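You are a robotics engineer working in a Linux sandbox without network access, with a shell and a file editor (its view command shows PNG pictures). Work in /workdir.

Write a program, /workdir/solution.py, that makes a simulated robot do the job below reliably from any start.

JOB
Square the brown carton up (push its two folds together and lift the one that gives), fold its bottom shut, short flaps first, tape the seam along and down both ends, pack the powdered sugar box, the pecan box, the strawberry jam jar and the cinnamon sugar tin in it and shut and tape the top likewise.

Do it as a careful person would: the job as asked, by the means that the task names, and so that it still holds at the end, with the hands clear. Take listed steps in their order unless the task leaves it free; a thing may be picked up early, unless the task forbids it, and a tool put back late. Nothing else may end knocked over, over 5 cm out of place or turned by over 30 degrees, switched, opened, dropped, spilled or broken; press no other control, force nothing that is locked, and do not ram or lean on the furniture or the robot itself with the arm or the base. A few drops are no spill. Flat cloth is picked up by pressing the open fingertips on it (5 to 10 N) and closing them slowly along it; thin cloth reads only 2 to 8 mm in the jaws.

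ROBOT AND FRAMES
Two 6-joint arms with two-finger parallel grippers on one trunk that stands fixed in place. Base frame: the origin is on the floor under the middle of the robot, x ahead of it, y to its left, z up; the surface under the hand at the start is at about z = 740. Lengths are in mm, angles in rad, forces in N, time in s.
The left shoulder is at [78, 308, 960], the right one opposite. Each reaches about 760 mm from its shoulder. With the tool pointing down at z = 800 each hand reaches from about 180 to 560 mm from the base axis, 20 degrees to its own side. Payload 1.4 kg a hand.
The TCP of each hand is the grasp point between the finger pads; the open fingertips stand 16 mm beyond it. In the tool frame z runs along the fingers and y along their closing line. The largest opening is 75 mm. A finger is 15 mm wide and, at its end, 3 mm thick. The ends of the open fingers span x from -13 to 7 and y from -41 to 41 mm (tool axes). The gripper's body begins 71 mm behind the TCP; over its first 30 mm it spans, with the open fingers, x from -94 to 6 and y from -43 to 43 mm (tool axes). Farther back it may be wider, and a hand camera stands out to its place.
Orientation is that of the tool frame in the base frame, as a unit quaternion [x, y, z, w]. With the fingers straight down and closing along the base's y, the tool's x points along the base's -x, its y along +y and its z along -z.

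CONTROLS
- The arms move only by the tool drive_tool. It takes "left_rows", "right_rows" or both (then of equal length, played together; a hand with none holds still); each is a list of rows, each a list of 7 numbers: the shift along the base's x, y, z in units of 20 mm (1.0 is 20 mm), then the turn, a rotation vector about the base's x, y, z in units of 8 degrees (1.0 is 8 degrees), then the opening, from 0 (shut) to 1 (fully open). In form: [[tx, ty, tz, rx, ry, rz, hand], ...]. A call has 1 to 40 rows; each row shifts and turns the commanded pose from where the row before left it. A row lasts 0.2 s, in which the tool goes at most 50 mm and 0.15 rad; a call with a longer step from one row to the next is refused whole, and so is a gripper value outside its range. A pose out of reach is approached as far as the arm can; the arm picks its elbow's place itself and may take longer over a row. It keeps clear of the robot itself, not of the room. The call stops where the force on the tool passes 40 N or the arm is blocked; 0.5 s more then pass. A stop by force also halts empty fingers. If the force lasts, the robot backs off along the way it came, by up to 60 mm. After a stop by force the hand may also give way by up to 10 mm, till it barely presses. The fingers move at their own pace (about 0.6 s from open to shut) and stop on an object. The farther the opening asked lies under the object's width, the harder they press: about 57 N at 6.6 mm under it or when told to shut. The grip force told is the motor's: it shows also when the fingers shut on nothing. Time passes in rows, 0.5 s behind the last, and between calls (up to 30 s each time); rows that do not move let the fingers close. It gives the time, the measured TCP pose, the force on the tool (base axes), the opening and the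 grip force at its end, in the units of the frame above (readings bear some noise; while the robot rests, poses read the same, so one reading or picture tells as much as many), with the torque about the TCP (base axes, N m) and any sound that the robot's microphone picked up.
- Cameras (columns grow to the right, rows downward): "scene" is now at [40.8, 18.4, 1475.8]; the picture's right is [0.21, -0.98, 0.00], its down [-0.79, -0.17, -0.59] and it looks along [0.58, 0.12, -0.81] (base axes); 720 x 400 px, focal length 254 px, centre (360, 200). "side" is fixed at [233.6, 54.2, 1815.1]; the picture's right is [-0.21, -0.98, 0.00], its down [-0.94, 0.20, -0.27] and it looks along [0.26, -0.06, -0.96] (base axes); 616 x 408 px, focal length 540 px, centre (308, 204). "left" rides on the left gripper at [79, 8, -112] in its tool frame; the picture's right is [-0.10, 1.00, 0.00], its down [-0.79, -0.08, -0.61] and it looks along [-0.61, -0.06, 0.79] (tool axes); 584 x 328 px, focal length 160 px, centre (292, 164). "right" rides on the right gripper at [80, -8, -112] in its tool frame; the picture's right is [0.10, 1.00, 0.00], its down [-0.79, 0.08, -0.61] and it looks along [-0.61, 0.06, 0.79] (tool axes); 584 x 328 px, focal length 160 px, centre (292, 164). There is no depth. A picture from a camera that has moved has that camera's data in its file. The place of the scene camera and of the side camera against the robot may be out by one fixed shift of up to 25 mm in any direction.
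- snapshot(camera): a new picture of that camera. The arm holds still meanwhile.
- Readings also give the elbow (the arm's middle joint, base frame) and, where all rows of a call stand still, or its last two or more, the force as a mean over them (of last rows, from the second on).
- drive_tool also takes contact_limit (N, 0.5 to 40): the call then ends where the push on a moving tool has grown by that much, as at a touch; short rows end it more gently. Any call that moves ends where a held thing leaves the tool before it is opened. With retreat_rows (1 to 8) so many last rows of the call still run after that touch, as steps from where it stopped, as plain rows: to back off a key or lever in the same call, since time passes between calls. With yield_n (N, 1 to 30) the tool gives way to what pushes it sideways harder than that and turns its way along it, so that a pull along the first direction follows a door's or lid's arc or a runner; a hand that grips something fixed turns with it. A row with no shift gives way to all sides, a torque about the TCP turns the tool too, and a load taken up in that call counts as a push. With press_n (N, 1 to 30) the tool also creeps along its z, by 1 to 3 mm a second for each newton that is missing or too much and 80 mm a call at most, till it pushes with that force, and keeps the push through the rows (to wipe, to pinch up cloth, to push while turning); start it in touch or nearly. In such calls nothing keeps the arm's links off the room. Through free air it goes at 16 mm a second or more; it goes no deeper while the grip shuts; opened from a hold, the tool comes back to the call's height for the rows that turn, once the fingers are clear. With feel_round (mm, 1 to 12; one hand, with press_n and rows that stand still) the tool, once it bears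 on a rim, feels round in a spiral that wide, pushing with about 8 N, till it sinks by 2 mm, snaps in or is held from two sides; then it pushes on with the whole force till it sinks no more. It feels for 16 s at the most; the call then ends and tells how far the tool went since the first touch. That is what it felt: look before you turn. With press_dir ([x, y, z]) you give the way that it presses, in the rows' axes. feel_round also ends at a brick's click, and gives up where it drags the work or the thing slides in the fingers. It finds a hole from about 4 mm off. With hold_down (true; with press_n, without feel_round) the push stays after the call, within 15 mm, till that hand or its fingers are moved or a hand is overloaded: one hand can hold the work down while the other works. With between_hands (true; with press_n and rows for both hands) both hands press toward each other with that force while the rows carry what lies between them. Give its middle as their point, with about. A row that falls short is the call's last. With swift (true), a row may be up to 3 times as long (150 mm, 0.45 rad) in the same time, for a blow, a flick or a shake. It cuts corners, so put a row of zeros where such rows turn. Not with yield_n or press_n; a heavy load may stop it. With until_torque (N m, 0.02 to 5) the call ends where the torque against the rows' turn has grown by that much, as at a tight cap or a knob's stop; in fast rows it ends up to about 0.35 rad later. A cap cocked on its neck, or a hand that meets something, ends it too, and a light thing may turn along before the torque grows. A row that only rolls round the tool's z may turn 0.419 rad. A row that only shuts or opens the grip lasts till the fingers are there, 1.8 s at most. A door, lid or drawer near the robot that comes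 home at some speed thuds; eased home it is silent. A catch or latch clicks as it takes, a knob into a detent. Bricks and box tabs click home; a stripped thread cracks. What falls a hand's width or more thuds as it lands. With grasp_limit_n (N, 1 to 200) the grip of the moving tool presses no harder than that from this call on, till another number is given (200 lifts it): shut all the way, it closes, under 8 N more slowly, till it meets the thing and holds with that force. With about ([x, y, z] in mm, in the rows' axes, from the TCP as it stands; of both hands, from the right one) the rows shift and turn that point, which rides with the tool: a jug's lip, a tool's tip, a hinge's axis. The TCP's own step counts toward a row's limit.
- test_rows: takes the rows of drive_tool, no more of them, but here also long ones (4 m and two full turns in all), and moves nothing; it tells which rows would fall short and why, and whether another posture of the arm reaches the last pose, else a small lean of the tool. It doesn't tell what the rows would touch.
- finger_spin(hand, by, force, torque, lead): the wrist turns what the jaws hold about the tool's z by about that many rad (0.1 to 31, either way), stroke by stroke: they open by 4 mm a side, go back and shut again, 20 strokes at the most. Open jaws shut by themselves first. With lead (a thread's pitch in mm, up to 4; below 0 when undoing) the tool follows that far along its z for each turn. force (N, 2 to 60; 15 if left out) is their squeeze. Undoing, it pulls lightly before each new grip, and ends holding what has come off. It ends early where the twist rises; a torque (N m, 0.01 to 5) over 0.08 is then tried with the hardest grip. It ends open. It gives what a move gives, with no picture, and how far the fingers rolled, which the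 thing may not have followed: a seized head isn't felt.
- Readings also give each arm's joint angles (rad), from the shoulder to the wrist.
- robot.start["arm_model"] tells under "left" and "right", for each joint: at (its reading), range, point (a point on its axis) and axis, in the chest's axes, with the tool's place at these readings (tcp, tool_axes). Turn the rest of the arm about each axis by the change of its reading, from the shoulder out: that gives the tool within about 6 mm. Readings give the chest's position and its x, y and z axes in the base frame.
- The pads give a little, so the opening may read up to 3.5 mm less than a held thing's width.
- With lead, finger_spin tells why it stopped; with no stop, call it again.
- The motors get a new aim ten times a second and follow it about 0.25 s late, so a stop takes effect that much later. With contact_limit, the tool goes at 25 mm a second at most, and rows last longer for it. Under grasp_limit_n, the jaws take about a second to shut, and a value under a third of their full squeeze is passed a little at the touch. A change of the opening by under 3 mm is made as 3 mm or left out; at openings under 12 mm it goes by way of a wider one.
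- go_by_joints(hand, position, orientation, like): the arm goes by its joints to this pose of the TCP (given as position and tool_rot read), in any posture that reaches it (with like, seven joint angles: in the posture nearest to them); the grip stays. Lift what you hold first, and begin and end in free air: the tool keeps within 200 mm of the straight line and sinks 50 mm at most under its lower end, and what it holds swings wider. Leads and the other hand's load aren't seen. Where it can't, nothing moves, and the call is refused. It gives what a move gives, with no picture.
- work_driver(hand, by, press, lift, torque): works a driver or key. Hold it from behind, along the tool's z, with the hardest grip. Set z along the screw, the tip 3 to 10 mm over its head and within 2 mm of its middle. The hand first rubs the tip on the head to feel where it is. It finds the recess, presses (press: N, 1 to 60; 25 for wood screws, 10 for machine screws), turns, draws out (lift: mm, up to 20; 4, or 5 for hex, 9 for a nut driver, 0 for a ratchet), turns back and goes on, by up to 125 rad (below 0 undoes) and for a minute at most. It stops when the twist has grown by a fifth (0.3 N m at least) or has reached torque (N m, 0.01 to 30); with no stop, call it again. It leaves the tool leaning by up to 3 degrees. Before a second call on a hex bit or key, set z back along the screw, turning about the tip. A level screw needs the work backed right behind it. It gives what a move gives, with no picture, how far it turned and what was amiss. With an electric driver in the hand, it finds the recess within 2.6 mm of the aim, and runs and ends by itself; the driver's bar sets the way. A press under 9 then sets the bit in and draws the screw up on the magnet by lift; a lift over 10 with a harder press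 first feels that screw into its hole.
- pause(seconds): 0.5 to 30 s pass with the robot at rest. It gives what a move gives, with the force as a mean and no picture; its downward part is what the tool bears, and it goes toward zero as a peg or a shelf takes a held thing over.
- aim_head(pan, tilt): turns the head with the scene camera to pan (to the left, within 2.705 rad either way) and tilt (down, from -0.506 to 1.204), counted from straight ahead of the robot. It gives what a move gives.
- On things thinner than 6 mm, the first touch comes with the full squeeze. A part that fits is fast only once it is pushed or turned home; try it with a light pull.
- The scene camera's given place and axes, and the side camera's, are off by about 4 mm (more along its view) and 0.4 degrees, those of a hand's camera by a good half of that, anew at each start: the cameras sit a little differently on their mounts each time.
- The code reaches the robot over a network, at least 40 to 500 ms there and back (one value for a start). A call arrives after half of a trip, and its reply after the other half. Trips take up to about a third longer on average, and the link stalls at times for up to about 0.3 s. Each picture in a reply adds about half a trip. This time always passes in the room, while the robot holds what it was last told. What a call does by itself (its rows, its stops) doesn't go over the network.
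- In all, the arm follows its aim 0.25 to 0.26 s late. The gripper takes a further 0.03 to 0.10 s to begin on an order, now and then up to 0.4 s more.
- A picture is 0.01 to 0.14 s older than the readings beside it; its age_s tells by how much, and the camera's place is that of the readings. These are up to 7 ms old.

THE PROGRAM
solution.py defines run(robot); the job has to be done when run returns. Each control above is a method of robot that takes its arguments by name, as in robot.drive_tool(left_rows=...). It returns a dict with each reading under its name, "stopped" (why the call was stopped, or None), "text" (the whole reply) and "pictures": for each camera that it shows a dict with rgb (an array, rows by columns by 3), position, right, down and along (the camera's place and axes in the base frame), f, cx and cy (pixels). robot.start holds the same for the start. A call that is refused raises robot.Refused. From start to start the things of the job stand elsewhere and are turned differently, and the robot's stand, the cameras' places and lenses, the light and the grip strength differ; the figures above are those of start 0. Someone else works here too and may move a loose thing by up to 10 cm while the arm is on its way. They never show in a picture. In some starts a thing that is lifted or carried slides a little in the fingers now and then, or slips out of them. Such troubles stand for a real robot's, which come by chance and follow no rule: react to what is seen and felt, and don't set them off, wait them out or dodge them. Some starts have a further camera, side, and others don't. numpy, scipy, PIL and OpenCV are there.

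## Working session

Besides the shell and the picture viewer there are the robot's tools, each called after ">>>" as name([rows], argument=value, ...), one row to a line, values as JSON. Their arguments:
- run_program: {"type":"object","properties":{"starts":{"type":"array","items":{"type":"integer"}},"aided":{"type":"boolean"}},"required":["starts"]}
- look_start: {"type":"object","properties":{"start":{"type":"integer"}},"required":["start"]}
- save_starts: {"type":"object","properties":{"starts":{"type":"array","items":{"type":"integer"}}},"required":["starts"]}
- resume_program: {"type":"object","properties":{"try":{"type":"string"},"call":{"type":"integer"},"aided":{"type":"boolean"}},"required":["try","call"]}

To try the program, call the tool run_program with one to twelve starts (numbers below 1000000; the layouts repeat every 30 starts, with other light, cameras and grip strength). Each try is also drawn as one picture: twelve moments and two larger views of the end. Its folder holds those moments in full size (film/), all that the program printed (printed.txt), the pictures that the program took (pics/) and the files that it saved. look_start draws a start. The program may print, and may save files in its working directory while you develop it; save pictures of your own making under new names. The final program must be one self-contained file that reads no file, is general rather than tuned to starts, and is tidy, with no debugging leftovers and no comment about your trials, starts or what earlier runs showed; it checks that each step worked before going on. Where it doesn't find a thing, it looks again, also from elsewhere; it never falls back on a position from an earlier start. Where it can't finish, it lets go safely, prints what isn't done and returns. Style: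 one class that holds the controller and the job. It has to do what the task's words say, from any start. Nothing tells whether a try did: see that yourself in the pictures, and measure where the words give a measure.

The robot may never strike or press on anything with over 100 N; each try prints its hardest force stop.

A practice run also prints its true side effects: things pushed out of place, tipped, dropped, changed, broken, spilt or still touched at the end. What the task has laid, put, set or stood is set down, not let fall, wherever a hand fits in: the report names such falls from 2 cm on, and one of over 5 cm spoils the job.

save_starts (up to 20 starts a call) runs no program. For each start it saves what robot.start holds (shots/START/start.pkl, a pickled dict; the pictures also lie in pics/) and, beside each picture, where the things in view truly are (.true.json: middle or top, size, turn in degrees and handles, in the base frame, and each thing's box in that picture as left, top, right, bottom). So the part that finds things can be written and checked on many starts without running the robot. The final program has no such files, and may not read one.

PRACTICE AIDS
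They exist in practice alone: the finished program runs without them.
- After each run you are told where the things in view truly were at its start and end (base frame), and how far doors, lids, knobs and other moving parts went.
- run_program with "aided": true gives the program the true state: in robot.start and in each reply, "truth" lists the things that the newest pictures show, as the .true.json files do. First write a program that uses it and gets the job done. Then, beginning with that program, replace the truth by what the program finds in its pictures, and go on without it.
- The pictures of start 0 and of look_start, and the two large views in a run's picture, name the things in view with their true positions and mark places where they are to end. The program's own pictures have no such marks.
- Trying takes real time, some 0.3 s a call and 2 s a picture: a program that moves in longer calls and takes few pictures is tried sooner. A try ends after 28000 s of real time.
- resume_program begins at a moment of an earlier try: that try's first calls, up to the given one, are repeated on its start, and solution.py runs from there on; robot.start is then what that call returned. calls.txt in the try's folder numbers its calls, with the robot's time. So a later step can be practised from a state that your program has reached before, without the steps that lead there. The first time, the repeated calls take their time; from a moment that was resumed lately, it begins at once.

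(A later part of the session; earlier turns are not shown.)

```bash
cd /workdir && cat src/c_see.py && cat dev/aid.py
```

```text
    # ------------------------------------------------------------------ fitting shapes to pictures

    def picture(self, camera):
        """Takes a picture and finds its edges."""
        shot = self.call('snapshot', camera=camera)['pictures'][camera]
        u, _, vt = np.linalg.svd(np.column_stack([shot['right'], shot['down'], shot['along']]))
        view = Record(name=camera, place=vec(*shot['position']), axes=u @ vt, f=shot['f'],
                      centre=vec(shot['cx'], shot['cy']) - .5, fields={})
        light = cv2.GaussianBlur(np.float32(shot['rgb']), (0, 0), .8)
        hue, view.strength, view.value = cv2.split(cv2.cvtColor(light / 255, cv2.COLOR_RGB2HSV))
        view.hue, view.light = wrap(hue - 120) + 120, np.log(light + 14)
        gx, gy = (cv2.Sobel(view.light * np.float32((1, 1, .6)), -1, *order) / 12 for order in ((1, 0), (0, 1)))
        view.power = (gx ** 2 + gy ** 2).sum(2)
        view.grain = (gx ** 2 - gy ** 2).sum(2) + 2j * (gx * gy).sum(2)
        view.arms = np.vstack([box_plates(middle, axes, half + 3 + 9 * (hand != camera)) for hand in HANDS
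                               for middle, axes, half in self.arm_blocks(hand)])
        return view

    def arm_blocks(self, hand):
        point, rot = self.reading(hand)
        places = self.forward(hand, self.joints(hand))[2]
        upper = block(places[1], frame(places[2] - places[1], vec(.01, 1, .02)), (-45, -45, 0), (45, 45, 300))
        return self.hand_blocks(hand, way(point + self.arm[hand].bias, rot, grip=self.width(hand))) + [upper]

    @staticmethod
    def project(view, points):
        local = (points - view.place) @ view.axes
        return local[..., :2] / np.maximum(local[..., 2:], 5) * view.f + view.centre

    @staticmethod
    def rays(view, pixels):
        return np.column_stack([(pixels - view.centre) / view.f, np.ones(len(pixels))]) @ view.axes.T

    @staticmethod
    def read(image, pixels):
        return map_coordinates(image, [pixels[..., 1], pixels[..., 0]], order=1, mode='nearest')

    @staticmethod
    def tint(view, name):
        """How much each pixel has a named colour, from 0 to 1."""
        low, high, weakest, strongest, darkest = TINTS[name]
        margins = ((view.hue - low) / 6, (high - view.hue) / 6, (view.strength - weakest) / .08,
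                   (strongest - view.strength) / .08, (view.value - darkest) / .05)
        return np.clip(np.min(margins, axis=0) + .5, 0, 1)

    def edge_field(self, view, tint, blur):
        """The sharp edges that border on a colour, with their doubled direction as the phase."""
        if (tint, 0) not in view.fields:
            crest = (view.power / (cv2.dilate(view.power, np.ones((3, 3))) + 1e-9)) ** 3
            beside = cv2.dilate(self.tint(view, tint), np.ones((5, 5))) if tint else 1
            view.fields[tint, 0] = np.complex64(view.grain / (view.power + .03 ** 2) * crest * beside)
        if (tint, blur) not in view.fields:
            sharp = view.fields[tint, 0]
            soft = cv2.GaussianBlur(np.dstack([sharp.real, sharp.imag]), (0, 0), blur) * (.5 + 1.1 * blur)
            soft /= np.maximum(1, np.hypot(soft[..., :1], soft[..., 1:]))
            view.fields[tint, blur] = np.pad(soft.view(np.complex64)[1:-1, 1:-1, 0], 1)
        return view.fields[tint, blur]

    def contours(self, view, plates, spacing, hidden=True):
        """Points on the plates' rims that should show as edges: plate, place on it, pixel and normal."""
        marks = []
        for k, plate in enumerate(plates):
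            for side, sign in product((1, 2), (1, -1)) if not plate[3, 0] else ():
                count = max(1, round(2 * np.linalg.norm(plate[side]) / spacing))
                rows = np.zeros((count, 5))
                rows[:, 0], rows[:, 1], rows[:, 4], rows[:, 4 - side] = k, 1, side, sign
                rows[:, 1 + side] = (2 * np.arange(count) + 1) / count - 1
                marks.append(rows)
        marks = np.vstack(marks)
        index, mix, side = marks[:, 0].astype(int), marks[:, 1:4], marks[:, 4].astype(int)
        points = np.einsum('nk,nkd->nd', mix, plates[index, :3])
        pixels, depth = self.project(view, points), (points - view.place) @ view.axes[:, 2]
        run = plates[index, side] / np.linalg.norm(plates[index, side], axis=1)[:, None]
        tangent = self.project(view, points + run) - pixels
        stretch = np.linalg.norm(tangent, axis=1)
        normal = tangent[:, ::-1] * (1, -1) / (stretch[:, None] + 1e-9)
        keep = ((depth > 25) & (stretch * depth > .25 * view.f)
                & (np.abs(pixels - view.centre) < view.centre - 3).all(1))
        index, mix, pixels, depth, normal = (part[keep] for part in (index, mix, pixels, depth, normal))
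        aside = np.maximum(1.2, 2.5 * view.f / depth)[:, None] * normal
        (far_a, hit_a), (far_b, hit_b) = (first_hit(plates, view.place, self.rays(view, pixels + sign * aside))
                                          for sign in (1, -1))
        facing = np.cross(plates[:, 1], plates[:, 2])
        facing /= np.linalg.norm(facing, axis=1)[:, None]
        jump = np.abs(((plates[hit_a, 0] - plates[hit_b, 0]) * facing[hit_a]).sum(1))
        real = ((np.maximum(far_a, far_b) > 1e5) | (np.abs((facing[hit_a] * facing[hit_b]).sum(1)) < .8)
                | ((jump > 6) & (np.abs(far_a - far_b) > 9 + .01 * depth)))
        own = self.rays(view, pixels)
        real &= first_hit(plates[:, :] * vec(1, .99, .99, 1)[:, None], view.place, own)[0] > depth - 3
        if hidden:
            real &= first_hit(view.arms, view.place, own)[0] > depth
        return Record(index=index[real], mix=mix[real], pixels=pixels[real], normal=normal[real],
                      phase=np.complex64((normal[real] @ (1, -1j)) ** 2))

    def match(self, view, tint, blur, pixels, phase):
        """How well each point lies on an edge that runs its way, from -1 to 1."""
        field = self.edge_field(view, tint, blur)
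        high, wide = field.shape
        columns, rows = (np.clip(pixels[..., k] + .5, 0, size - 1).astype(np.int32) for k, size in ((0, wide), (1, high)))
        return (field.ravel()[rows * wide + columns] * phase).real

    def fit(self, view, build, start, spread, tint, spacing=10, search=True):
        """Moves the parameters of a shape, each within about its spread, till its edges lie on the picture's.

        Tells the parameters, what the picture says about them (an information matrix), how many
        points should show, and the share of these that do.
        """
        spread, random = np.asarray(spread, float), np.random.default_rng(0)
        count = len(spread)

        def linear(change):
            marks = self.contours(view, build(start + change * spread), spacing)
            moved_pixels = [self.project(view, np.einsum(
                'nk,nkd->nd', marks.mix, build(start + (change + step) * spread)[marks.index, :3]))
                for step in np.eye(count) / 20]
            return marks, (np.array(moved_pixels) - marks.pixels) * 20

        def worth(changes, blur):
            pixels = marks.pixels + np.tensordot(changes - change, slopes, 1)
            return self.match(view, tint, blur, pixels, marks.phase).sum(1) * .4 - (changes ** 2).sum(1) / 2

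        change = np.zeros(count)
        marks, slopes = linear(change)
        if len(marks.index) < 8:
            return Record(values=start, knowledge=np.zeros((count, count)), points=0, share=0., misfit=0.)
        if search:
            crowd = random.normal(size=(1500, count)) * 1.2
            for blur in (5, 5, 3, 3, 1.5, 1.5):
                best = crowd[np.argsort(-worth(crowd, blur))[:60]]
                mixes = random.integers(60, size=(3, 700))
                crowd = np.vstack([best, best[mixes[0]] + .45 * (best[mixes[1]] - best[mixes[2]])])
            change = crowd[np.argmax(worth(crowd, 1.5))]
        for reach in (3., 2., 1.5, 1.2):
            marks, slopes = linear(change)
            across, offsets = (slopes * marks.normal).sum(2).T, np.arange(-6, 6.1, .5)
            probes = marks.pixels[:, None] + offsets[:, None] * marks.normal[:, None]
            profile = np.maximum(0, (self.read(self.edge_field(view, tint, 0), probes) * marks.phase[:, None]).real)
            base = change
            for _ in range(3):
                miss = offsets - (across @ (change - base))[:, None]
                pull = profile * np.exp(-(miss / reach) ** 2 / 2)
                support = pull.sum(1)
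                weight = .25 * support / (support + 1)
                knowledge = across.T @ (across * weight[:, None])
                error = (pull * miss).sum(1) / (support + 1e-9)
                change = change + np.linalg.solve(knowledge + np.eye(count), 1.4 * across.T @ (weight * error) - change)
        return Record(values=start + change * spread, knowledge=knowledge / np.outer(spread, spread),
                      points=len(support), share=float(np.minimum(support / 1.6, 1).sum() / max(1, len(support))),
                      misfit=float(change @ change))


# ======================= practice harness (never part of the final program)
import pickle, glob, sys, time, os, json
np.set_printoptions(precision=0, suppress=True, linewidth=200)
CFG = dict(stop=None, pics=True, vision=False)
NAMES = {'powdered sugar box': 'sugar', 'pecan box': 'pecan', 'strawberry jam jar': 'jar', 'cinnamon sugar tin': 'tin'}
def true_carton(T, th0=2.):
    """R, O (front wall centre), theta, flap angles by true name"""
    th = th0
    for k, f in (('left wall', lambda v: v), ('right wall', lambda v: v), ('back wall', lambda v: 180 - v)):
        if k in T: th = f(T[k]['now']); break
    u = vec(cos(th), 0, sin(th)); n = vec(-sin(th), 0, cos(th))
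    W = {'front': vec(0, 0, 0), 'left': vec(-100, 0, 1.9) + 70 * u + 1.9 * n, 'right': vec(100, 0, 1.9) + 70 * u - 1.9 * n, 'back': vec(0, 0, 3.8) + 140 * u}
    M = []; Q = []
    if 'carton' in T and T['carton']['size'][2] < 10: M.append(vec(0, 0, 0)); Q.append(T['carton']['centre'])
    for w, c in W.items():
        if w + ' wall' in T: M.append(c); Q.append(T[w + ' wall']['centre'])
        for e, s in (('bottom', -1), ('top', 1)):
            t = T.get(f'{w} {e} flap')
            if t: M.append(c + vec(0, s * (55.6 if w in ('front', 'back') else 51.8), 0)); Q.append(t['pivot'])
    if len(M) < 3: return None
    M = np.array(M); Q = np.array(Q, float)
    if np.linalg.svd(M - M.mean(0))[1][1] < 20: return None
    R = Rotation.align_vectors(Q - Q.mean(0), M - M.mean(0))[0].as_matrix(); O = Q.mean(0) - R @ M.mean(0)
    return dict(R=R, O=O, th=th, c=O + R @ (vec(0, 0, 1.9) + 70 * u), W={w: O + R @ c for w, c in W.items()}, fl={k[:-5]: t['now'] for k, t in T.items() if 'flap' in k})
def as_record(t, old=None):
    R, th = t['R'], t['th']
    if abs(R[2, 1]) > .7:
        X = R[:, 0] * np.sign(R[:, 0] @ rot_z(old.yaw if old is not None else -80)[:, 0]); yaw = atan2(X[1], X[0]); C = rot_z(yaw); end = 'top' if R[2, 1] > 0 else 'bottom'
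        loc = {w: C.T @ (p - t['c']) for w, p in t['W'].items()}
        who = dict(left=min(loc, key=lambda w: loc[w][0]), right=max(loc, key=lambda w: loc[w][0]), near=min(loc, key=lambda w: loc[w][1]), far=max(loc, key=lambda w: loc[w][1]))
        d = loc[who['far']] - loc[who['near']]
        fl = {k: t['fl'].get(f'{w} {end}', old.flaps[k] if old is not None and old.hinge else 0) for k, w in who.items()}
        return Record(foot=vec(*t['c'][:2], TABLE), yaw=yaw, shear=atan2(d[1], d[0]), hinge=HINGE_INVERTED if t['c'][2] > 835 else HINGE_UPRIGHT, flaps=fl)
    X = R[:, 0] * np.sign(-R[1, 0]); low = min(('front', 'back'), key=lambda w: t['W'][w][2])
    return Record(foot=vec(*t['W'][low][:2], TABLE), yaw=atan2(X[1], X[0]), shear=th, hinge=0, flaps={})
class Dev(Packer):
    def __init__(s, robot):
        super().__init__(robot); s.n = 0; s.k = 0; s.rips = 0; s.th = 2.; s.T = {}; s.t0 = time.time()
        if robot.start['t'] > 0:
            for f in sorted(glob.glob('/workdir/runs/*/marks.json'), reverse=True):
                hit = [m for m in json.load(open(f)) if -.01 < robot.start['t'] - m[0] < 6 and np.abs(vec(*m[1], *m[2]) - vec(*robot.start['left_position'], *robot.start['right_position'])).max() < 3]
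                if hit: s.__dict__.update(pickle.load(open(f[:-10] + f'state{hit[-1][3]}.pkl', 'rb'))); s.k = CFG.get('k', s.k); s.choose_spot(); break
            else: raise SystemExit(f'no state {robot.start["t"]} {robot.start["left_position"]} {robot.start["right_position"]}')
        for a in s.arm.values():
            if not isinstance(a.cargo, list): a.cargo = []; a.outline = []
        s.logf = open('log.txt', 'w'); s.marks = []; s.shots = []; s.truths = robot.start.get('truth') or []
    def log(s, *a): print(*a, file=s.logf, flush=True)
    def truth(s): return {t['name'].replace('brown carton ', '').replace('brown ', ''): t for t in s.truths}
    def state(s):
        t = true_carton(s.truth(), s.th)
        if not t: return ''
        s.th = t['th']; r = as_record(t); R = t['R']; tilt = max(min(abs(R[2, i]), np.sqrt(max(0, 1 - R[2, i] ** 2))) for i in range(3))
        return f"| c {t['c'][0]:.0f},{t['c'][1]:.0f},{t['c'][2] - 740:.0f} yaw {r.yaw:.0f} th {r.shear:.0f} " + (f"up {np.round(R[2] * 100).astype(int).tolist()} " if tilt > .015 else '') + ' '.join(f"{k[0]}{k.split()[1][0].upper()}={v:.0f}" for k, v in sorted(t['fl'].items(), key=lambda x: x[0].split()[::-1]) if abs(v) > 1.5)
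    def felt(s, h):
        a = s.arm[h]; q = s.joints(h); qc = s.solve(h, *a.command)[0]; f, sag = s.lag(h, q, np.radians(a.push) * STIFFNESS)
        tau = STIFFNESS * np.radians(qc - q - a.trim - a.slack * f - sag)
        if a.weight: tau = tau - s.torques(h, q, UP * a.weight[0], a.weight[1])
        J = np.array([s.torques(h, q, e, a.at) for e in LEVEL]); W = 1 / (STIFFNESS * np.radians(f))
        return np.linalg.lstsq((J * W).T, tau * W, rcond=None)[0]
    def call(s, control, **kw):
        r = super().call(control, **kw); s.n += 1
        if r.get('truth') is not None: s.truths = r['truth']
        f = sys._getframe(1)
        while f.f_code.co_name in ('play', 'go', 'step', 'call', 'picture'): f = f.f_back
        who = f.f_code.co_name + (':' + f.f_back.f_code.co_name if f.f_code.co_name in ('travel', 'settle', 'park') else f':{f.f_lineno - f.f_code.co_firstlineno}')
        if control == 'snapshot':
            s.shots.append(dict(n=s.n, cam=kw['camera'], who=who, step=s.k, truth=s.truth(), pic={k: v for k, v in r['pictures'][kw['camera']].items() if k != 'rgb'}, carton=pickle.loads(pickle.dumps(s.carton)),
                                q={h: s.joints(h) for h in HANDS}, arm={h: pickle.loads(pickle.dumps(s.arm[h])) for h in HANDS}, read={h: s.reading(h) for h in HANDS}, w={h: s.width(h) for h in HANDS}, head=s.reply.get('head pan, tilt')))
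        if control == 'drive_tool':
            C = rot_z(s.carton.yaw) if s.carton else LEVEL; o = ''
            for h in HANDS:
                if h + '_rows' in kw and not who.startswith('travel') or r['stopped']:
                    p = C.T @ (s.where(h) - s.carton.foot) if s.carton else s.where(h)
                    o += f"{h[0]}({p[0]:.0f},{p[1]:.0f},{p[2]:.0f}) e{C.T @ (s.where(h) - s.aim(h).point)} F{np.round(C.T @ s.felt(h), 0)} w{s.width(h):.0f} ".replace('. ', ' ').replace('.]', ']').replace('  ', ' ').replace('[ ', '[').replace('-0 ', '0 ').replace('-0]', '0]')
            g = s.truth().get('red tape gun')
            if g and s.gun and s.gun.held and o and s.carton:
                G = s.reading('right')[1] @ GUN_TOOL.T; u = unit(vec(*g['handles'][0]) - g['centre']); u0 = unit(vec(-94, -17, 0))
                G = Rotation.align_vectors([u, G[:, 2]], [u0, UP], [10, 1])[0].as_matrix(); t = true_carton(s.truth(), s.th); c = as_record(t) if t else s.carton
                o += f"R{rot_z(c.yaw).T @ (g['centre'] + G @ (ROLLER - vec(0, 0, 29)) - c.foot) - UP * (c.hinge + 6)} ".replace('.', '')
            for k, v in NAMES.items():
                t = s.truth().get(k)
                if t and v == getattr(s, 'current', None) and s.k == 8: o += f"{v}{C.T @ (vec(*t['centre']) - s.carton.foot)} h{t['foot_top_z'][0] - 740:.0f},{t['foot_top_z'][1] - t['foot_top_z'][0]:.0f} ".replace('.', '')
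            extra = [l[:170] for l in r['text'].split('\n') if not l.startswith(('t:', 'left_', 'right_', 'chest', 'head', 'left joints', 'right joints', 'stop'))] + ([r['stopped'][:110]] if r['stopped'] else [])
            if r['stopped'] and 'left the tool' not in r['stopped'] or 'out of reach' in r['text']: s.bad = getattr(s, 'bad', 0) + 1
            if not who.startswith('settle') or extra: s.log(f"#{s.n} {who} {o}{s.state()}", *[' >>' + e for e in extra if e])
            if getattr(s, 'bad', 0) > CFG.get('bad', 3): s.bad = 0; raise RuntimeError('too many stops')
        return r
    def mark(s):
        st = {k: v for k, v in s.__dict__.items() if k not in ('robot', 'reply', 'logf', 'marks', 'shots', 'truths', 'shapes', 't0')}
        pickle.dump(st, open(f'state{s.n}.pkl', 'wb')); r = s.reply
        s.marks.append([r['t'], list(r['left_position']), list(r['right_position']), s.n]); json.dump(s.marks, open('marks.json', 'w')); pickle.dump(s.shots, open('shots.pkl', 'wb'))
    def choose(s, hand, options, *a, **k):
        b = super().choose(hand, options, *a, **k); f = sys._getframe(1)
        if not any(k in g.f_code.co_name for g in (f, f.f_back) for k in ('rate_', 'better_', 'choose_relay')): s.log(f'   {f.f_code.co_name} {b[0]:.0f} {b[1]}')
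        return b
    def work(s):
        steps = s.steps(); out = []
        try:
            while s.k < len(steps) and s.k != CFG['stop']:
                name, step = steps[s.k]; s.log(f'== {s.k} {name} (call {s.n})'); out.append(f'{s.k}@{s.n}')
                step(); s.k += 1; s.mark()
        except RuntimeError as e: print('FAILED', e); s.log('FAILED', e)
        finally: pickle.dump(s.shots, open('shots.pkl', 'wb'))
        print(*out, f'end@{s.n} real {time.time() - s.t0:.0f}s', s.state())
class Aided(Dev):
    def survey(s):
        s.call('aim_head', pan=-.25, tilt=.95); s.call('snapshot', camera='scene'); s.sync(); T = s.truth()
        s.things = {v: Record(foot=vec(*T[k]['centre'][:2], T[k]['foot_top_z'][0]), yaw=T[k]['yaw'], size=vec(*T[k]['size']), held=False) for k, v in NAMES.items()}
        s.tray = Record(foot=vec(*np.mean([t.foot[:2] for t in s.things.values()], 0), TABLE), yaw=s.things['pecan'].yaw, size=vec(204, 204, 13), held=False)
        s.edge = float(EDGES[int(np.argmin(np.linalg.norm(np.array(EDGES)[:, :2] - s.carton.foot[:2], axis=1)))][2])
        s.go(40, by_joints=True, right=way(vec(400, -540, 960), tool(-20, 15, 160))); s.call('snapshot', camera='right'); g = s.truth()['red tape gun']
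        s.gun = Record(foot=vec(*g['centre'][:2], TABLE), yaw=g['yaw'], held=False); s.log('gun', s.gun); s.call('snapshot', camera='scene')
    def sync(s):
        t = true_carton(s.truth(), s.th)
        if t: s.th = t['th']; s.carton = as_record(t, s.carton)
    def look(s, *hands, **k):
        for c in (*(hands if CFG['pics'] else ()), *(['scene'] if CFG['pics'] or not hands else [])): s.call('snapshot', camera=c)
        s.sync(); g = s.truth().get('red tape gun')
        if 'right' in hands and s.gun.held and g:
            G = s.reading('right')[1] @ GUN_TOOL.T; u = unit(vec(*g['handles'][0]) - g['centre']); u0 = unit(vec(-94, -17, 0))
            G = Rotation.align_vectors([u, G[:, 2]], [u0, UP], [10, 1])[0].as_matrix()
            s.arm['right'].bias = s.arm['right'].bias + g['centre'] + G @ (ROLLER - vec(0, 0, 29)) - s.where('right')
    def return_gun(s):
        s.arm['right'].bias = ZERO; super().return_gun()
    def look_at(s, thing, hand):
        if CFG['pics']: s.call('snapshot', camera=hand)
        T = s.truth()
        if thing is not s.gun: s.log('   at', thing.foot)
        if thing is s.gun:
            g = T.get('red tape gun')
            if g: thing.foot = vec(*g['centre'][:2], TABLE); thing.yaw = g['yaw']; s.log('   gun', thing.foot, thing.yaw)
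        for k, v in NAMES.items():
            if s.things[v] is thing and k in T: thing.foot = vec(*T[k]['centre'][:2], T[k]['foot_top_z'][0]); thing.yaw = T[k]['yaw']
def run(robot):
    (Dev if CFG['vision'] else Aided)(robot).work()
```

```bash
cd /workdir && cat src/d_open.py
```

```text
    # ------------------------------------------------------------------ the carton's frame

    def at(self, x, y, z):
        """A point of the carton's frame, z above the table."""
        return self.carton.foot + rot_z(self.carton.yaw) @ vec(x, y, z)

    def along(self, x, y, z):
        return rot_z(self.carton.yaw) @ vec(x, y, z)

    def tool(self, heading, tilt, camera):
        """A tool's axes, with headings counted from the carton's X."""
        return rot_z(self.carton.yaw) @ tool(heading, tilt, camera)

    def carton_blocks(self):
        carton, axes = self.carton, rot_z(self.carton.yaw)
        if carton.hinge:
            top = carton.hinge + 6 + FLAP * max(0, *map(cos, carton.flaps.values()))
            return [block(carton.foot, axes, (-104, -74, 0), (104, 74, top))]
        side, deep = axes @ rot_y(-carton.shear), 4 + 30 * sin(carton.shear)
        return [block(self.at(-102, 0, 4), side, (0, -127, -deep), (WIDTH, 127, 4)),
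                block(self.at(102, 0, 4), side, (0, -127, -4), (WIDTH, 127, deep)),
                block(self.at(-102, 0, 4) + side[:, 0] * WIDTH, axes, (0, -127, -deep), (LENGTH, 127, 4))]

    # ------------------------------------------------------------------ squaring up

    def choose_backstop(self):
        """The left fingertips on the table at the left fold, their edge as high as its crease."""
        blocks = self.room(carton=False)[1:] + [
            block(self.carton.foot, rot_z(self.carton.yaw), (-88, -127, 0), (100, 127, 150)),
            block(ZERO, LEVEL, (0, -900, 600), (1200, 900, TABLE - 10))]
        options = ((None, [way(self.at(x, 0, 0), self.tool(heading, tilt, heading + side), TIP, 0,
                               self.along(push, 0, -5)) for x, push in ((-120, 0), (-104, 18))])
                   for tilt, (heading, side) in product(
                       (44, 38, 50), ((20, -90), (35, -90), (5, -90), (50, -90), (-10, 90), (-25, 90))))
        return self.choose('left', options, blocks, enough=14)

    def on_fold(self, start, shear, force):
        """Carries the right fold from a waypoint on it to this shear; the hand rights itself on the way."""
        rise = self.along(cos(shear) - cos(start.shear), 0, sin(shear) - sin(start.shear)) * 140
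        righting = np.cross(start.rot[:, 2], self.tool(100, start.lean, 0)[:, 2])
        turn = unit(righting) * math.degrees(math.asin(np.linalg.norm(righting)))
        return moved(start, rise, rot=turned(turn * np.interp(shear, (65, 115), (0, 1))) @ start.rot,
                     force=self.along(force[0], 0, force[1]))

    def choose_pusher(self, wider=0):
        """The right fingers at the right fold: one on the table, the other as high as the crease."""
        shear = self.carton.shear

        def ways(tilt, heading, lean):
            grip = 8.6 / sin(tilt) - 6 + wider
            start = way(self.at(102 + 140 * cos(shear), 0, 3 + 140 * sin(shear)),
                        self.tool(heading, tilt, heading + 90), (4, grip / 2 + 1.5, 16), grip)
            start = moved(start, shear=shear, lean=lean)
            return [moved(start, self.along(20, 0, 0)), self.on_fold(start, shear + 8, (-22, 0)),
                    self.on_fold(start, 65, (-7, -3)), self.on_fold(start, 100, (-3, -10)),
                    self.on_fold(start, 135, (-2, -10))]

        options = ((option, ways(*option)) for option in product((30, 24, 36), (170, 150, 130, 115), (6, 16, 26)))
        return self.choose('right', options, self.room(carton=False)[1:], enough=12)

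    def flap_pinch(self, middle, axes, slant, x, back=0., dip=5., grip=0.):
        """The left fingers on the upper near flap of a tube with this middle and these axes."""
        rot = rot_z(slant) @ rot_y(dip) @ frame(vec(1, 0, 0), vec(0, 1, 0))
        return way(middle + axes @ (vec(x, -113, 72) - rot[:, 2] * back), axes @ rot, grip=grip)

    def choose_pinch(self):
        middle, axes = self.at(0, 0, 74), rot_z(self.carton.yaw)
        upright = self.spot.foot + UP * 127, rot_z(self.spot.yaw) @ rot_x(-90)
        options = (((slant, x, dip), [self.flap_pinch(middle, axes, slant, x, 85, dip + 3, 60),
                                      self.flap_pinch(middle, axes, slant, x, 0, dip),
                                      self.flap_pinch(*upright, slant, x, 0, 0)])
                   for dip, x, slant in product((5, 14), (-35, -55), (30, 38, 22, 46)))
        return self.choose('left', options, self.room(carton=False)[1:], enough=10)

    def outline(self):
        return np.array([self.at(x, y, 5) for x in range(-100, 241, 34) for y in range(-127, 128, 42)])

    def rate_place(self, floor):
        """How well the flat carton can be opened, bent over and stood up where it lies."""
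        leaning = np.array([self.at(-104 - z, y, z) for z in (10, 30, 50) for y in range(-127, 128, 32)])
        others = self.room(carton=False)[1:]
        worth = min(self.gaps(self.outline(), others).min() + 4, self.gaps(leaning, others).min() - 8,
                    min(self.at(-120, 0, 0)[0], self.at(272, 0, 0)[0]) - self.edge - 10,
                    self.carton.foot[0] - self.edge - 70)
        for choice in (self.choose_pinch, self.choose_backstop, self.choose_pusher):
            if worth > floor:
                worth = min(worth, choice()[0])
        return worth

    def as_if(self, shift, turn, question, *arguments):
        """Answers a question about the carton as if it were shifted and turned."""
        home = self.carton
        self.carton = Record(**{**vars(home), 'foot': home.foot + shift, 'yaw': home.yaw + turn})
        answer = question(*arguments)
        self.carton = home
        return answer

    def slide_path(self, shift, turn):
        """The stops (shift, turn) of a slide that keeps the carton off other things, and its rate."""
        others, best = self.room(carton=False)[1:], (-1e9, None)
        now = min(10, self.gaps(self.outline(), others).min())
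        for via in (shift / 2, shift * vec(1, 0, 0), shift * vec(0, 1, 0)):
            for early in (turn / 2, 0, turn):
                stops = np.array([(0, 0, 0, 0), (*via, early), (*shift, turn)])
                places = np.vstack([np.linspace(a, b, 5)[1:] for a, b in zip(stops, stops[1:])])
                outlines = np.vstack([self.as_if(p[:3], p[3], self.outline) for p in places])
                worth = self.gaps(outlines, others).min() - now + 15
                if worth > best[0]:
                    best = (worth, [(via, early), (shift, turn)])
                if worth >= 14:
                    return best
        return best

    def choose_press(self, hand, x, path):
        """Fingertips over the flat carton, on it, and on it at each stop of a slide."""
        spots = [self.as_if(*stop, self.at, x, -25, 6) for stop in [(ZERO, 0), *path]]
        heading = -45 if hand == 'left' else 10
        options = ((None, [way(p, tool(heading, tilt, heading + 180), TIP, 0)
                           for p in (spots[0] + UP * 40, *spots)]) for tilt in range(0, 49, 8))
        return self.choose(hand, options, self.room(carton=False)[1:], enough=12)

    def better_place(self):
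        """The shortest slide of the flat carton that leaves room and reach for both hands."""
        yaw, best = self.carton.yaw, (min(14, self.rate_place(-1e9)), None)
        turns = {0, *(wrap(goal - yaw) for goal in (-100, -88) if abs(goal - yaw) > 10)}
        moves = [(2.5 + math.hypot(x, y) / 50 + abs(turn) / 12, vec(x, y, 0), turn)
                 for x, y, turn in product(range(-125, 51, 25), range(-150, 126, 25), turns)]
        for cost, shift, turn in sorted(moves, key=lambda move: move[0]):
            if 14 - cost <= best[0]:
                break
            worth = min(14, self.as_if(shift, turn, self.rate_place, best[0] + cost))
            if worth - cost > best[0]:
                clear, path = self.slide_path(shift, turn)
                if min(worth, clear) - cost > best[0] and (not turn or self.choose_press('left', -55, path)[0] >= 8):
                    best = (min(worth, clear) - cost, path)
        return best[1]

    def slide_flat(self):
        """Slides the flat carton, under the fingertips, to where both hands can work on it."""
        for _ in range(3):
            path = self.better_place()
            if not path:
                return
            both = self.choose_press('left', -55, path)[0] >= 8
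            presses, ways = {'left': -55, 'right': 150} if both else {'right': 60}, {}
            for hand, x in presses.items():
                above, *stops = self.choose_press(hand, x, path)[2]
                self.travel(hand, above)
                press = -4.5 * UP
                ways[hand] = [stops[0], way(force=press)]
                for a, b in zip(stops, stops[1:]):
                    slide = b.point - a.point
                    ways[hand] += [way(force=press + 3.5 * slide / max(10, np.linalg.norm(slide))), b]
                ways[hand].append(way(force=press))
            self.settle(*presses)
            self.go(8, **ways)
            self.let_go(**{hand: UP * 50 for hand in presses})
            for hand in presses:
                self.park(hand)
            self.look()

    def skim(self, **moves):
        """Feels for the table with these hands (waypoint, shift), then skims over it by the shifts."""
        self.go(6, **{hand: [moved(w, -3 * UP, force=ZERO), way(force=-2.5 * UP)] for hand, (w, _) in moves.items()})
        level = {hand: moved(w, UP * (self.where(hand) - w.point)[2], force=ZERO) for hand, (w, _) in moves.items()}
        self.go(5, **{hand: [moved(w, UP * 2), moved(w, UP * 2 + moves[hand][1]),
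                             moved(w, moves[hand][1], force=-4 * UP)] for hand, w in level.items()})

    def let_go(self, **shifts):
        """Ends all pushing where these hands are, and draws them off by the given shifts."""
        here = {hand: moved(self.aim(hand), self.where(hand) - self.aim(hand).point, force=ZERO)
                for hand in shifts}
        self.go(12, **{hand: [w, moved(w, shifts[hand] / 5), moved(w, shifts[hand])] for hand, w in here.items()})

    def push_folds(self, push, wider):
        """Pushes the two folds together, lifts the right one as it gives, and bends the tube over."""
        stop, pusher = moved(self.choose_backstop()[2][0], force=ZERO), self.choose_pusher(wider)[2][0]
        self.travel('left', moved(stop, UP * 60))
        self.travel('right', moved(pusher, UP * 60))
        self.go(15, left=moved(stop, UP * 22), right=moved(pusher, UP * 22))
        self.settle('left', 'right')
        self.look('left', 'right')
        if pusher.shear < 12:
            self.skim(left=(stop, self.along(20, 0, 0)), right=(pusher, self.along(-26, 0, 0)))
        else:
            self.skim(left=(stop, self.along(18, 0, 0)))
            self.go(5, right=[moved(pusher, UP * 4), moved(pusher, self.along(-24, 0, 4))])

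        def carry(*stages):
            """Takes the fold through (shear, push, press); tells how much it lags behind the last."""
            self.go(6, left=[way(force=self.along(.7 * push, 0, -5)) for _, push, _ in stages],
                    right=[self.on_fold(start, max(shear, start.shear), (-push, -press))
                           for shear, push, press in stages])
            return (self.where('right') - self.aim('right').point) @ self.along(1, 0, 0)

        start = moved(pusher, self.along(-22, 0, 0))
        carry((0, 10 if pusher.shear < 12 else 5, 1))
        start = moved(start, self.where('right') - start.point)
        if start.shear < 12 and (carry((10, 10, 0), (10, push, 0), (10, push, 0)) < -30
                                 or carry((17, 15, 0), (25, 12, 1), (45, 8.5, 2)) > 10):
            carry((3, 7, 0))
        elif carry((60, 7, 3), (75, 6, 4), (90, 4.5, 6), (92, 3.5, 11)) > 22:
            carry((40, 0, 0))
        else:
            return self.bend_over(start, stop)
        self.let_go(left=self.along(-20, 0, 50), right=self.along(40, 0, 45))

    def bend_over(self, start, stop):
        """Presses the upright tube's corner far past square, so that it springs back to square."""
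        start = moved(start, self.along(1, 0, 0) * ((self.where('right') - self.aim('right').point)
                                                    @ self.along(.5, 0, 0)))
        self.go(15, left=[way(force=ZERO), moved(stop, self.along(-10, 0, 70)),
                          moved(stop, self.along(-130, 0, 150))])
        self.go(7, right=[self.on_fold(start, shear, (push, -10))
                          for shear, push in ((105, -3), (120, -2), (130, -1.5), (137, -1.5))])
        self.go(7, right=[self.on_fold(start, shear, (-1, -3)) for shear in (128, 115, 100)])
        self.let_go(right=self.along(15, 0, 50))

    def square_up(self):
        for push, wider in ((19, 0), (26, 0), (26, -4), (26, 4), (26, 0)):
            self.push_folds(push, wider)
            self.park('right')
            self.look(shear=(88, 2, 35))
            if self.carton.shear > 76:
                return
            if self.rate_place(-1e9) < -8:
                break
        raise RuntimeError('the flat carton does not open')

    def stand_up(self, hinge):
        """Takes the lying carton by its upper near flap and stands it on the work spot, near end up."""
        def lying():
            return self.at(140 * cos(self.carton.shear), 0, 74), rot_z(self.carton.yaw)

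        slant, x, dip = self.choose_pinch()[1]
        self.travel('left', self.flap_pinch(*lying(), slant, x, 85, dip + 3, 60))
        self.settle('left')
        self.look('left')
        self.go(8, left=self.flap_pinch(*lying(), slant, x, 0, dip, 60))
        self.go(rows=4, left=way(grip=0), squeeze=200)
        middle, turn, tail, path = lying()[0], wrap(self.spot.yaw - self.carton.yaw), hinge - 51.5, []
        for u in np.linspace(0, 1, 7):
            tilted = rot_z(self.carton.yaw + turn * u) @ rot_x(-90 * u)
            place = middle + (self.spot.foot - middle) * u
            place[2] = TABLE + tail * sin(90 * u) + 74 * cos(90 * u) + 25
            path.append(self.flap_pinch(place, tilted, slant, x, 0, dip * (1 - u)))
        self.go(12, left=path)
        self.go(5, left=self.flap_pinch(self.spot.foot + UP * (tail + 5), tilted, slant, x, 0, 0))
        self.carton = Record(foot=self.spot.foot, yaw=self.spot.yaw, shear=85, hinge=hinge,
                             flaps=dict(left=0, right=0, near=0, far=0))
        self.look()
        if not self.carton.hinge:
            raise RuntimeError('the carton does not stand')
        for _ in range(2):
            if np.linalg.norm(self.carton.foot - self.spot.foot) > 9 or abs(self.carton.yaw - self.spot.yaw) > 4:
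                held, back = self.aim('left'), rot_z(self.spot.yaw - self.carton.yaw)
                goal = moved(held, self.spot.foot + back @ (held.point - self.carton.foot) - held.point,
                             rot=back @ held.rot)
                self.go(5, left=[moved(held, UP * 22), moved(goal, UP * 22), goal])
                self.look()
        for _ in range(2):
            if self.carton.shear < 86:
                self.pull_square()
                self.look()
        self.go(rows=4, left=way(grip=50))
        self.step('left', self.along(-50, 0, 60))
        self.park('left')
        self.look()

    def pull_square(self):
        """While the left hand holds the far flap, the right one draws the near right corner past square."""
        top, x = self.carton.hinge + FLAP, 100 - 45 * cos(self.carton.shear)
        stops = [(x - 28, -38, top + 30), (x - 28, -38, top - 22), (132, -42, top - 22), (75, -40, top - 22),
                 (70, -38, top + 30)]
        options = ((None, [way(self.at(*stop), self.tool(heading, tilt, camera), TIP, 0) for stop in stops])
                   for tilt, heading, camera in product((15, 25, 35), (60, 90), (-60, -90, -120)))
        above, *ways = self.choose('right', options, self.hand_blocks('left'), enough=12)[2]
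        self.travel('right', above)
        self.go(6, right=ways)
        self.park('right')
```

```bash
cd /workdir && cat src/e_flaps.py src/f_tape.py src/g_flip.py
```

```text
    # ------------------------------------------------------------------ folding the flaps

    def on_short_flap(self, side, angle, grip=OPEN, out=0., push=1.):
        """The right hand astride a short flap's crease, its inner finger bearing on the flap.

        While the flap is steep the finger's sloping back cams its edge over, so that the push is
        mostly downward and the light carton stays put.
        """
        inward = vec(-side, 0, 0)
        up_flap, off_flap = (inward * sin(angle) + UP * cos(angle),
                             UP * sin(angle) - inward * cos(angle))
        if angle < 45:
            tip = up_flap * FLAP - unit(inward + UP) * 18
        else:
            tip = up_flap * np.interp(angle, (45, 90), (FLAP - 18, 56))
        tip = vec(side * LENGTH / 2, -30, self.carton.hinge) + tip + off_flap * 3.5 + UP * out
        lean = np.interp(angle, (58, 112), (36, 0))
        rot = rot_y(-side * lean) @ tool(90, np.interp(angle, (45, 130), (14 - 7 * side, 3)), -90)
        slant = np.interp(angle, (0, 55, 90), (16, 20, 0))
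        force = (inward * sin(slant) - UP * cos(slant)) * push * np.interp(
            angle, (0, 20, 45, 70, 100, 160), (3.3, 4, 6.5, 7.5, 4, 1.5))
        return way(self.at(*tip), rot_z(self.carton.yaw) @ rot, (-3, side * (grip / 2 + 1.5), 16), grip,
                   self.along(*force))

    def fold_short(self, side):
        """Folds a short flap far into the carton, so that it springs back to level."""
        name = 'right' if side > 0 else 'left'
        start = self.carton.flaps[name]
        self.travel('right', self.on_short_flap(side, start, out=35, push=0))
        self.settle('right')
        self.look('right')
        self.go(6, right=self.on_short_flap(side, start, push=0))
        for part in ((12, 25), (35, 45, 60), (75, 95)):
            self.go(5, right=[self.on_short_flap(side, max(a, start)) for a in part])
        if side * (self.where('right') - self.aim('right').point) @ self.along(1, 0, 0) > 18:
            self.let_go(right=UP * 70)
        else:
            farthest = (160, 26) if self.carton.hinge == HINGE_INVERTED else (152, 33)
            self.go(4, right=[self.on_short_flap(side, *stop) for stop in ((120, 56), (140, 44), farthest)])
            self.go(6, right=[self.on_short_flap(side, 140, 42), self.on_short_flap(side, 117, 54, push=0)])
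            self.go(12, right=[self.on_short_flap(side, 80, 54, 35, 0), self.on_short_flap(side, 45, 54, 55, 0)])
            self.carton.flaps[name] = 92
        self.look()

    def fold_shorts(self):
        """Folds first the flap whose push squares the carton; lying in it, that one keeps it square."""
        sides = dict(left=-1, right=1)
        for name in sorted(sides, key=lambda name: sides[name] * (90.5 - self.carton.shear)):
            for _ in range(3):
                if self.carton.flaps[name] < 78:
                    self.fold_short(sides[name])
            if self.carton.flaps[name] < 72:
                raise RuntimeError(f'the {name} short flap does not stay down')

    def on_long_flap(self, side, angle, back=0., lift=0., grip=0., press=0.):
        """The left fingers round the left end of a long flap that is folded by this angle."""
        fold = rot_x(side * angle)
        point = vec(-88 - back, side * WIDTH / 2, self.carton.hinge + 4 + lift) + fold @ vec(0, 0, 50)
        rot = rot_z(self.carton.yaw) @ rot_y(back / 8 * sin(angle)) @ fold @ tool(0, 82, 180)
        return way(self.at(*point), rot, grip=grip, force=-press * UP)

    def presser(self, y, up, press=0., grip=0., x=77.):
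        """The right hand's farther fingertip on the right end of the long flaps."""
        rot = self.tool(100, 16, 195) if x < 100 else self.tool(75, 38, 215)
        side = np.sign(rot[:, 1] @ self.along(0, 1, 0))
        return way(self.at(x, y, self.carton.hinge + 6 + up), rot, (-3, side * grip / 2, 16), grip, -press * UP)

    def keeper(self, up, press=0., back=0.):
        """The left fingertips on both long flaps, astride the seam."""
        return way(self.at(-60 - back, 0, self.carton.hinge + 6 + up), self.tool(0, 49, 180), (7, 0, 16), 30,
                   -press * UP)

    def roll_long(self, side, press):
        """Pinches a long flap and rolls it over as far as the lower finger lets it."""
        name = 'far' if side > 0 else 'near'
        start = self.carton.flaps[name]
        self.travel('left', self.on_long_flap(side, start, 60, grip=40))
        self.settle('left')
        self.look('left')
        self.go(10, left=self.on_long_flap(side, start, grip=40))
        self.go(rows=4, left=way(grip=0), squeeze=200)
        self.go(10, left=[self.on_long_flap(side, a, press=press) for a in np.linspace(start, 74, 7)])
        self.carton.flaps[name] = 74

    def leave_long(self, side):
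        self.go(rows=4, left=self.on_long_flap(side, 72, 0, 3, 16))
        self.go(10, left=self.on_long_flap(side, 72, 55, 3, 16))

    def fold_longs(self):
        """Folds both long flaps, the right hand holding each in turn, and leaves the left one on both."""
        self.roll_long(1, 4.5)
        self.look()
        if not self.carton.hinge or self.carton.flaps['far'] < 55:
            raise RuntimeError('the far long flap does not fold')
        self.travel('right', self.presser(10, 55, x=125))
        self.go(10, right=[self.presser(20, 38), self.presser(20, 14), self.presser(20, 14, 5)])
        self.leave_long(1)
        self.go(5, right=self.presser(20, 0, 11))
        self.carton.flaps['far'] = 88
        self.roll_long(-1, 4)
        self.go(6, right=[self.presser(26, 39, 4), *(self.presser(26, 39, 4, grip) for grip in (14, 28, 42))], rows=2)
        self.go(6, right=self.presser(21, 14, 10, 42))
        self.leave_long(-1)
        self.go(5, right=self.presser(21, 0, 16, 42))
        self.carton.flaps.update(near=88, far=88)
        self.go(12, left=[self.on_long_flap(-1, 72, 75, 40, 16), self.keeper(45, back=30), self.keeper(22)])
        self.look('left')
        self.go(5, left=self.keeper(0))
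        self.go(rows=5, left=self.keeper(0, 9), right=self.presser(21, 0, 0, 42))
        self.go(12, right=[self.presser(21, 30, 0, 42), self.presser(0, 55, 0, 42, 125)])
        self.look()

    # ------------------------------------------------------------------ taping

    def on_gun(self, up, grip, hold=GUN_TOOL):
        """The right hand round the tape gun's handle."""
        axes = rot_z(self.gun.yaw)
        point = self.gun.foot + axes @ (GUN_GRIP if hold is GUN_TOOL else GUN_GRIP - vec(15, 0, 0))
        return way(point + vec(-.08, .08, 1) * up, axes @ hold, grip=grip, force=ZERO)

    def take_gun(self, hold, lift):
        self.travel('right', self.on_gun(70, OPEN, hold))
        self.settle('right')
        self.look_at(self.gun, 'right')
        self.go(12, right=[self.on_gun(60, OPEN, hold), self.on_gun(0, OPEN, hold)])
        self.go(rows=5, right=way(grip=0), squeeze=200)
        foot, axes = self.gun.foot, rot_z(self.gun.yaw)
        self.gun.held = True
        self.load('right', [block(foot, axes, *part) for part in GUN_PARTS], (4.5, foot + axes @ vec(20, -5, 25)))
        self.gun.roller = (ROLLER - GUN_GRIP) @ GUN_TOOL
        self.go(12, right=self.on_gun(lift, 0, hold))

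    def set_gun(self, hold, place):
        self.gun.foot, self.gun.yaw = place
        self.go(12, right=[self.on_gun(30, 0, hold), self.on_gun(6, 0, hold)])
        self.settle('right')
        self.go(3, right=self.on_gun(-2, 0, hold))
        self.load('right')
        self.go(rows=3, right=self.on_gun(0, 0, hold))
        self.go(rows=4, right=way(grip=OPEN))
        self.go(15, right=self.on_gun(110, OPEN, hold))
        self.gun.held = False

    def move_gun(self, place):
        """Lays the gun elsewhere. For this the hand takes it the other way round, which turns its wrist less."""
        hold = tool(0, 34, 180)
        self.take_gun(hold, 30)
        self.set_gun(hold, place)

    def ready_gun(self):
        """Lays the gun clear of the work and turned so that the wrist can take it for taping."""
        x, y = self.gun.foot[:2]
        foot = vec(min(np.clip(x, 470, 530), self.edge + 225), y - np.clip(y + 545, 0, 90), TABLE)
        self.gun.home, self.gun.rest = (self.gun.foot, self.gun.yaw), (foot, atan2(foot[1] + 260, foot[0] - 100) + 62)
        self.move_gun(self.gun.rest)

    def fetch_gun(self):
        self.take_gun(GUN_TOOL, 130)

    def return_gun(self):
        self.gun.foot, self.gun.yaw = self.gun.rest
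        self.travel('right', self.on_gun(130, 0), 30)
        self.set_gun(GUN_TOOL, self.gun.rest)

    def on_seam(self, x, z, lean, push=0., press=0.):
        """The gun's roller in the seam's plane, z above the shut flaps, the handle leaning to the right."""
        gun = frame(self.along(0, -1, 0), self.along(-sin(lean), 0, -cos(lean)))
        return way(self.at(x, 0, self.carton.hinge + 6 + z), gun @ GUN_TOOL, self.gun.roller, 0,
                   self.along(push, 0, -press))

    def backstop(self, out=0., push=0.):
        """The left fingertips on the left end wall, across from the roller."""
        return way(self.at(-104 - out, 0, self.carton.hinge - 22), self.tool(0, 62, 180), TIP, 0,
                   self.along(push, 0, 0))

    def roll(self, pace, *stops, **others):
        """Takes the roller through stops in the seam's plane; tells how often tape was heard to unroll."""
        before = self.rips
        self.go(pace, right=[self.on_seam(*stop) for stop in stops], **others)
        return self.rips - before

    def roll_seam(self, end):
        """Presses the roller on the right end of the seam and rolls it along."""
        self.roll(6, (85, 30, 5))
        self.settle('right')
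        self.look('right')
        rips = self.roll(3, (85, 11, 5), (85, 11, 5, 0, 5))
        self.look('right')
        rips += self.roll(3, (96, 11, 5, 0, 5.5))
        for x in np.linspace(96, end, 3)[1:]:
            self.look('right')
            rips += self.roll(4, (x, 11, 5, 0, 5.5))
        self.roll(8, (end, 11, 5), (end, 45, 5))
        return rips

    def roll_end(self):
        """Rolls tape up the right end wall while the left hand backs the carton."""
        self.travel('left', self.backstop(45))
        self.travel('right', self.on_seam(145, -46, 10), 30)
        self.settle(*HANDS)
        self.look(*HANDS)
        self.roll(5, (122, -46, 10), left=self.backstop(7))
        self.look('right')
        self.roll(3, (115, -46, 10), left=self.backstop())
        rips = self.roll(4, (115, -46, 10, -2.5), (115, -46, 10, -5.5), left=[self.backstop(0, 2), self.backstop(0, 5)])
        self.look('right')
        rips += self.roll(3, (115, -48, 10, -5.5), (115, -27, 10, -5.5))
        self.look('right')
        rips += self.roll(3, (115, -12, 10, -5.5))
        self.roll(3, (116, -12, 10), (117, 12, 8), (105, 25, 5), left=self.backstop())
        self.let_go(left=self.along(-45, 0, 10))
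        return rips

    def tape(self):
        self.fetch_gun()
        self.travel('right', self.on_seam(85, 50, 5), 30)
        self.log('tack', self.roll_seam(20))
        self.let_go(left=self.along(-40, 0, 40))
        for half in range(2):
            if half:
                self.bring_to_spot(1)
                self.bring_to_spot(1)
                self.fetch_gun()
            self.log('end', self.roll_end())
            self.log('seam', self.roll_seam(-15))
            self.return_gun()
            self.look()

    # ------------------------------------------------------------------ turning the carton over

    def on_ends(self, y, z, out=0., squeeze=0.):
        """A corner of a fingertip of each hand on the carton's end walls, so that it can swing between them."""
        rot = frame(self.along(-.46, .66, -.6), self.along(.15, -.67, -.74))
        finger = -np.sign(rot[:, 1] @ self.along(1, 0, 0)) * (OPEN / 2 + 3)
        return dict(
            left=way(self.at(-104 - out, y, z), self.tool(8, 56, 90), (-9, 0, 16), 0, self.along(squeeze, 0, 0)),
            right=way(self.at(104 + out, y, z), rot, (-9, finger, 16), OPEN, self.along(-squeeze, 0, 0)))

    def between(self, pace, *stages):
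        self.go(pace, **{hand: [stage[hand] for stage in stages] for hand in HANDS})

    def on_walls(self, foot, facing, half, out=0., squeeze=0.):
        """A fingertip of each hand on opposite walls; the right one's wall looks toward `facing`."""
        swing, z = .4 * (facing - self.spot.yaw), self.carton.hinge - 20
        left, right = (foot + rot_z(facing) @ p for p in (vec(-half - out, -42, z), vec(half + out, 0, z - 8)))
        line, heading = unit(right - left) * squeeze, self.spot.yaw + swing
        return dict(left=way(left, tool(heading, 53 + z / 7.5, heading + 180), TIP, 0, line),
                    right=way(right, tool(heading + 135, 33, heading - 45), TIP, 0, -line))

    def bring_to_spot(self, quarters=0):
        """Slides the standing carton onto the work spot between two fingertips, with a quarter turn or none."""
        carton, spot = self.carton, self.spot
        facing = spot.yaw - 90 * quarters + wrap(carton.yaw - spot.yaw, 90)
        half = 104 if abs(wrap(facing - carton.yaw, 180)) < 45 else 74
        for hand, w in self.on_walls(carton.foot, facing, half, 30).items():
            self.travel(hand, w)
        self.settle(*HANDS)
        self.look(*HANDS)
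        carton = self.carton
        facing += wrap(carton.yaw - facing, 90)
        self.between(5, self.on_walls(carton.foot, facing, half))
        self.go(rows=4, **self.on_walls(carton.foot, facing, half, squeeze=4))
        tips = [self.where(hand) - self.aim(hand).point for hand in HANDS]
        self.between(7, *(self.on_walls(carton.foot + (spot.foot - carton.foot) * u, facing + (spot.yaw - facing) * u,
                                        half, squeeze=4) for u in np.linspace(0, 1, 2 + 6 * quarters)[1:]))
        self.log('   lag', *(rot_z(spot.yaw).T @ (self.where(hand) - self.aim(hand).point) for hand in HANDS), tips)
        yaw = carton.yaw + spot.yaw - facing
        carton.foot, carton.yaw = spot.foot, spot.yaw + wrap(yaw - spot.yaw + 45, 180) - 45
        self.let_go(left=rot_z(spot.yaw) @ vec(-40, 0, 10), right=rot_z(spot.yaw) @ vec(35, -35, 50))
        self.look()

    def take_ends(self, y, z):
        for hand, w in self.on_ends(y - 15, z + 45, 45).items():
            self.travel(hand, w)
        self.between(15, self.on_ends(y, z, 25))
        self.settle(*HANDS)
        self.look(*HANDS)
        self.between(5, self.on_ends(y, z))
        self.go(rows=6, **self.on_ends(y, z, squeeze=4.5))

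    def leave_ends(self, y, z):
        self.go(rows=4, **self.on_ends(y, z))
        self.between(8, self.on_ends(y, z, 22), self.on_ends(-40, 130, 35))
        for hand in HANDS:
            self.park(hand)
        self.look()

    def centre_open(self):
        """Slides the open carton back to the work spot if it has strayed."""
        def stray():
            return self.spot.foot - self.carton.foot, self.spot.yaw - self.carton.yaw

        if np.linalg.norm(stray()[0]) > 18 or abs(stray()[1]) > 5:
            self.take_ends(0, self.carton.hinge - 30)
            self.carton.foot, self.carton.yaw = self.spot.foot, self.spot.yaw
            self.between(4, self.on_ends(0, self.carton.hinge - 30, squeeze=4.5))
            self.leave_ends(0, self.carton.hinge - 30)

    def roll_over(self, grasp, high, arc):
        """Lifts the carton below its middle, so that it swings over, and rolls it down on its edge."""
        self.take_ends(*grasp)
        self.between(6, self.on_ends(*high, squeeze=4.5))
        for stop in arc:
            self.between(4, self.on_ends(*stop, squeeze=4.5))
        self.carton.hinge, self.carton.flaps = HINGE_UPRIGHT, dict(left=0, right=0, near=0, far=0)
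        self.leave_ends(*arc[-1])

    def turn_over(self):
        for _ in range(4):
            if self.carton.hinge == HINGE_UPRIGHT:
                return
            if self.carton.hinge:
                self.roll_over((-22, 84), (-70, 158), ((-66, 135), (-40, 130), (-10, 119), (22, 98)))
            else:
                self.roll_over((-37, 58), (-45, 142), ((-35, 115), (-16, 92)))
        raise RuntimeError('the carton does not stand on its bottom')
```

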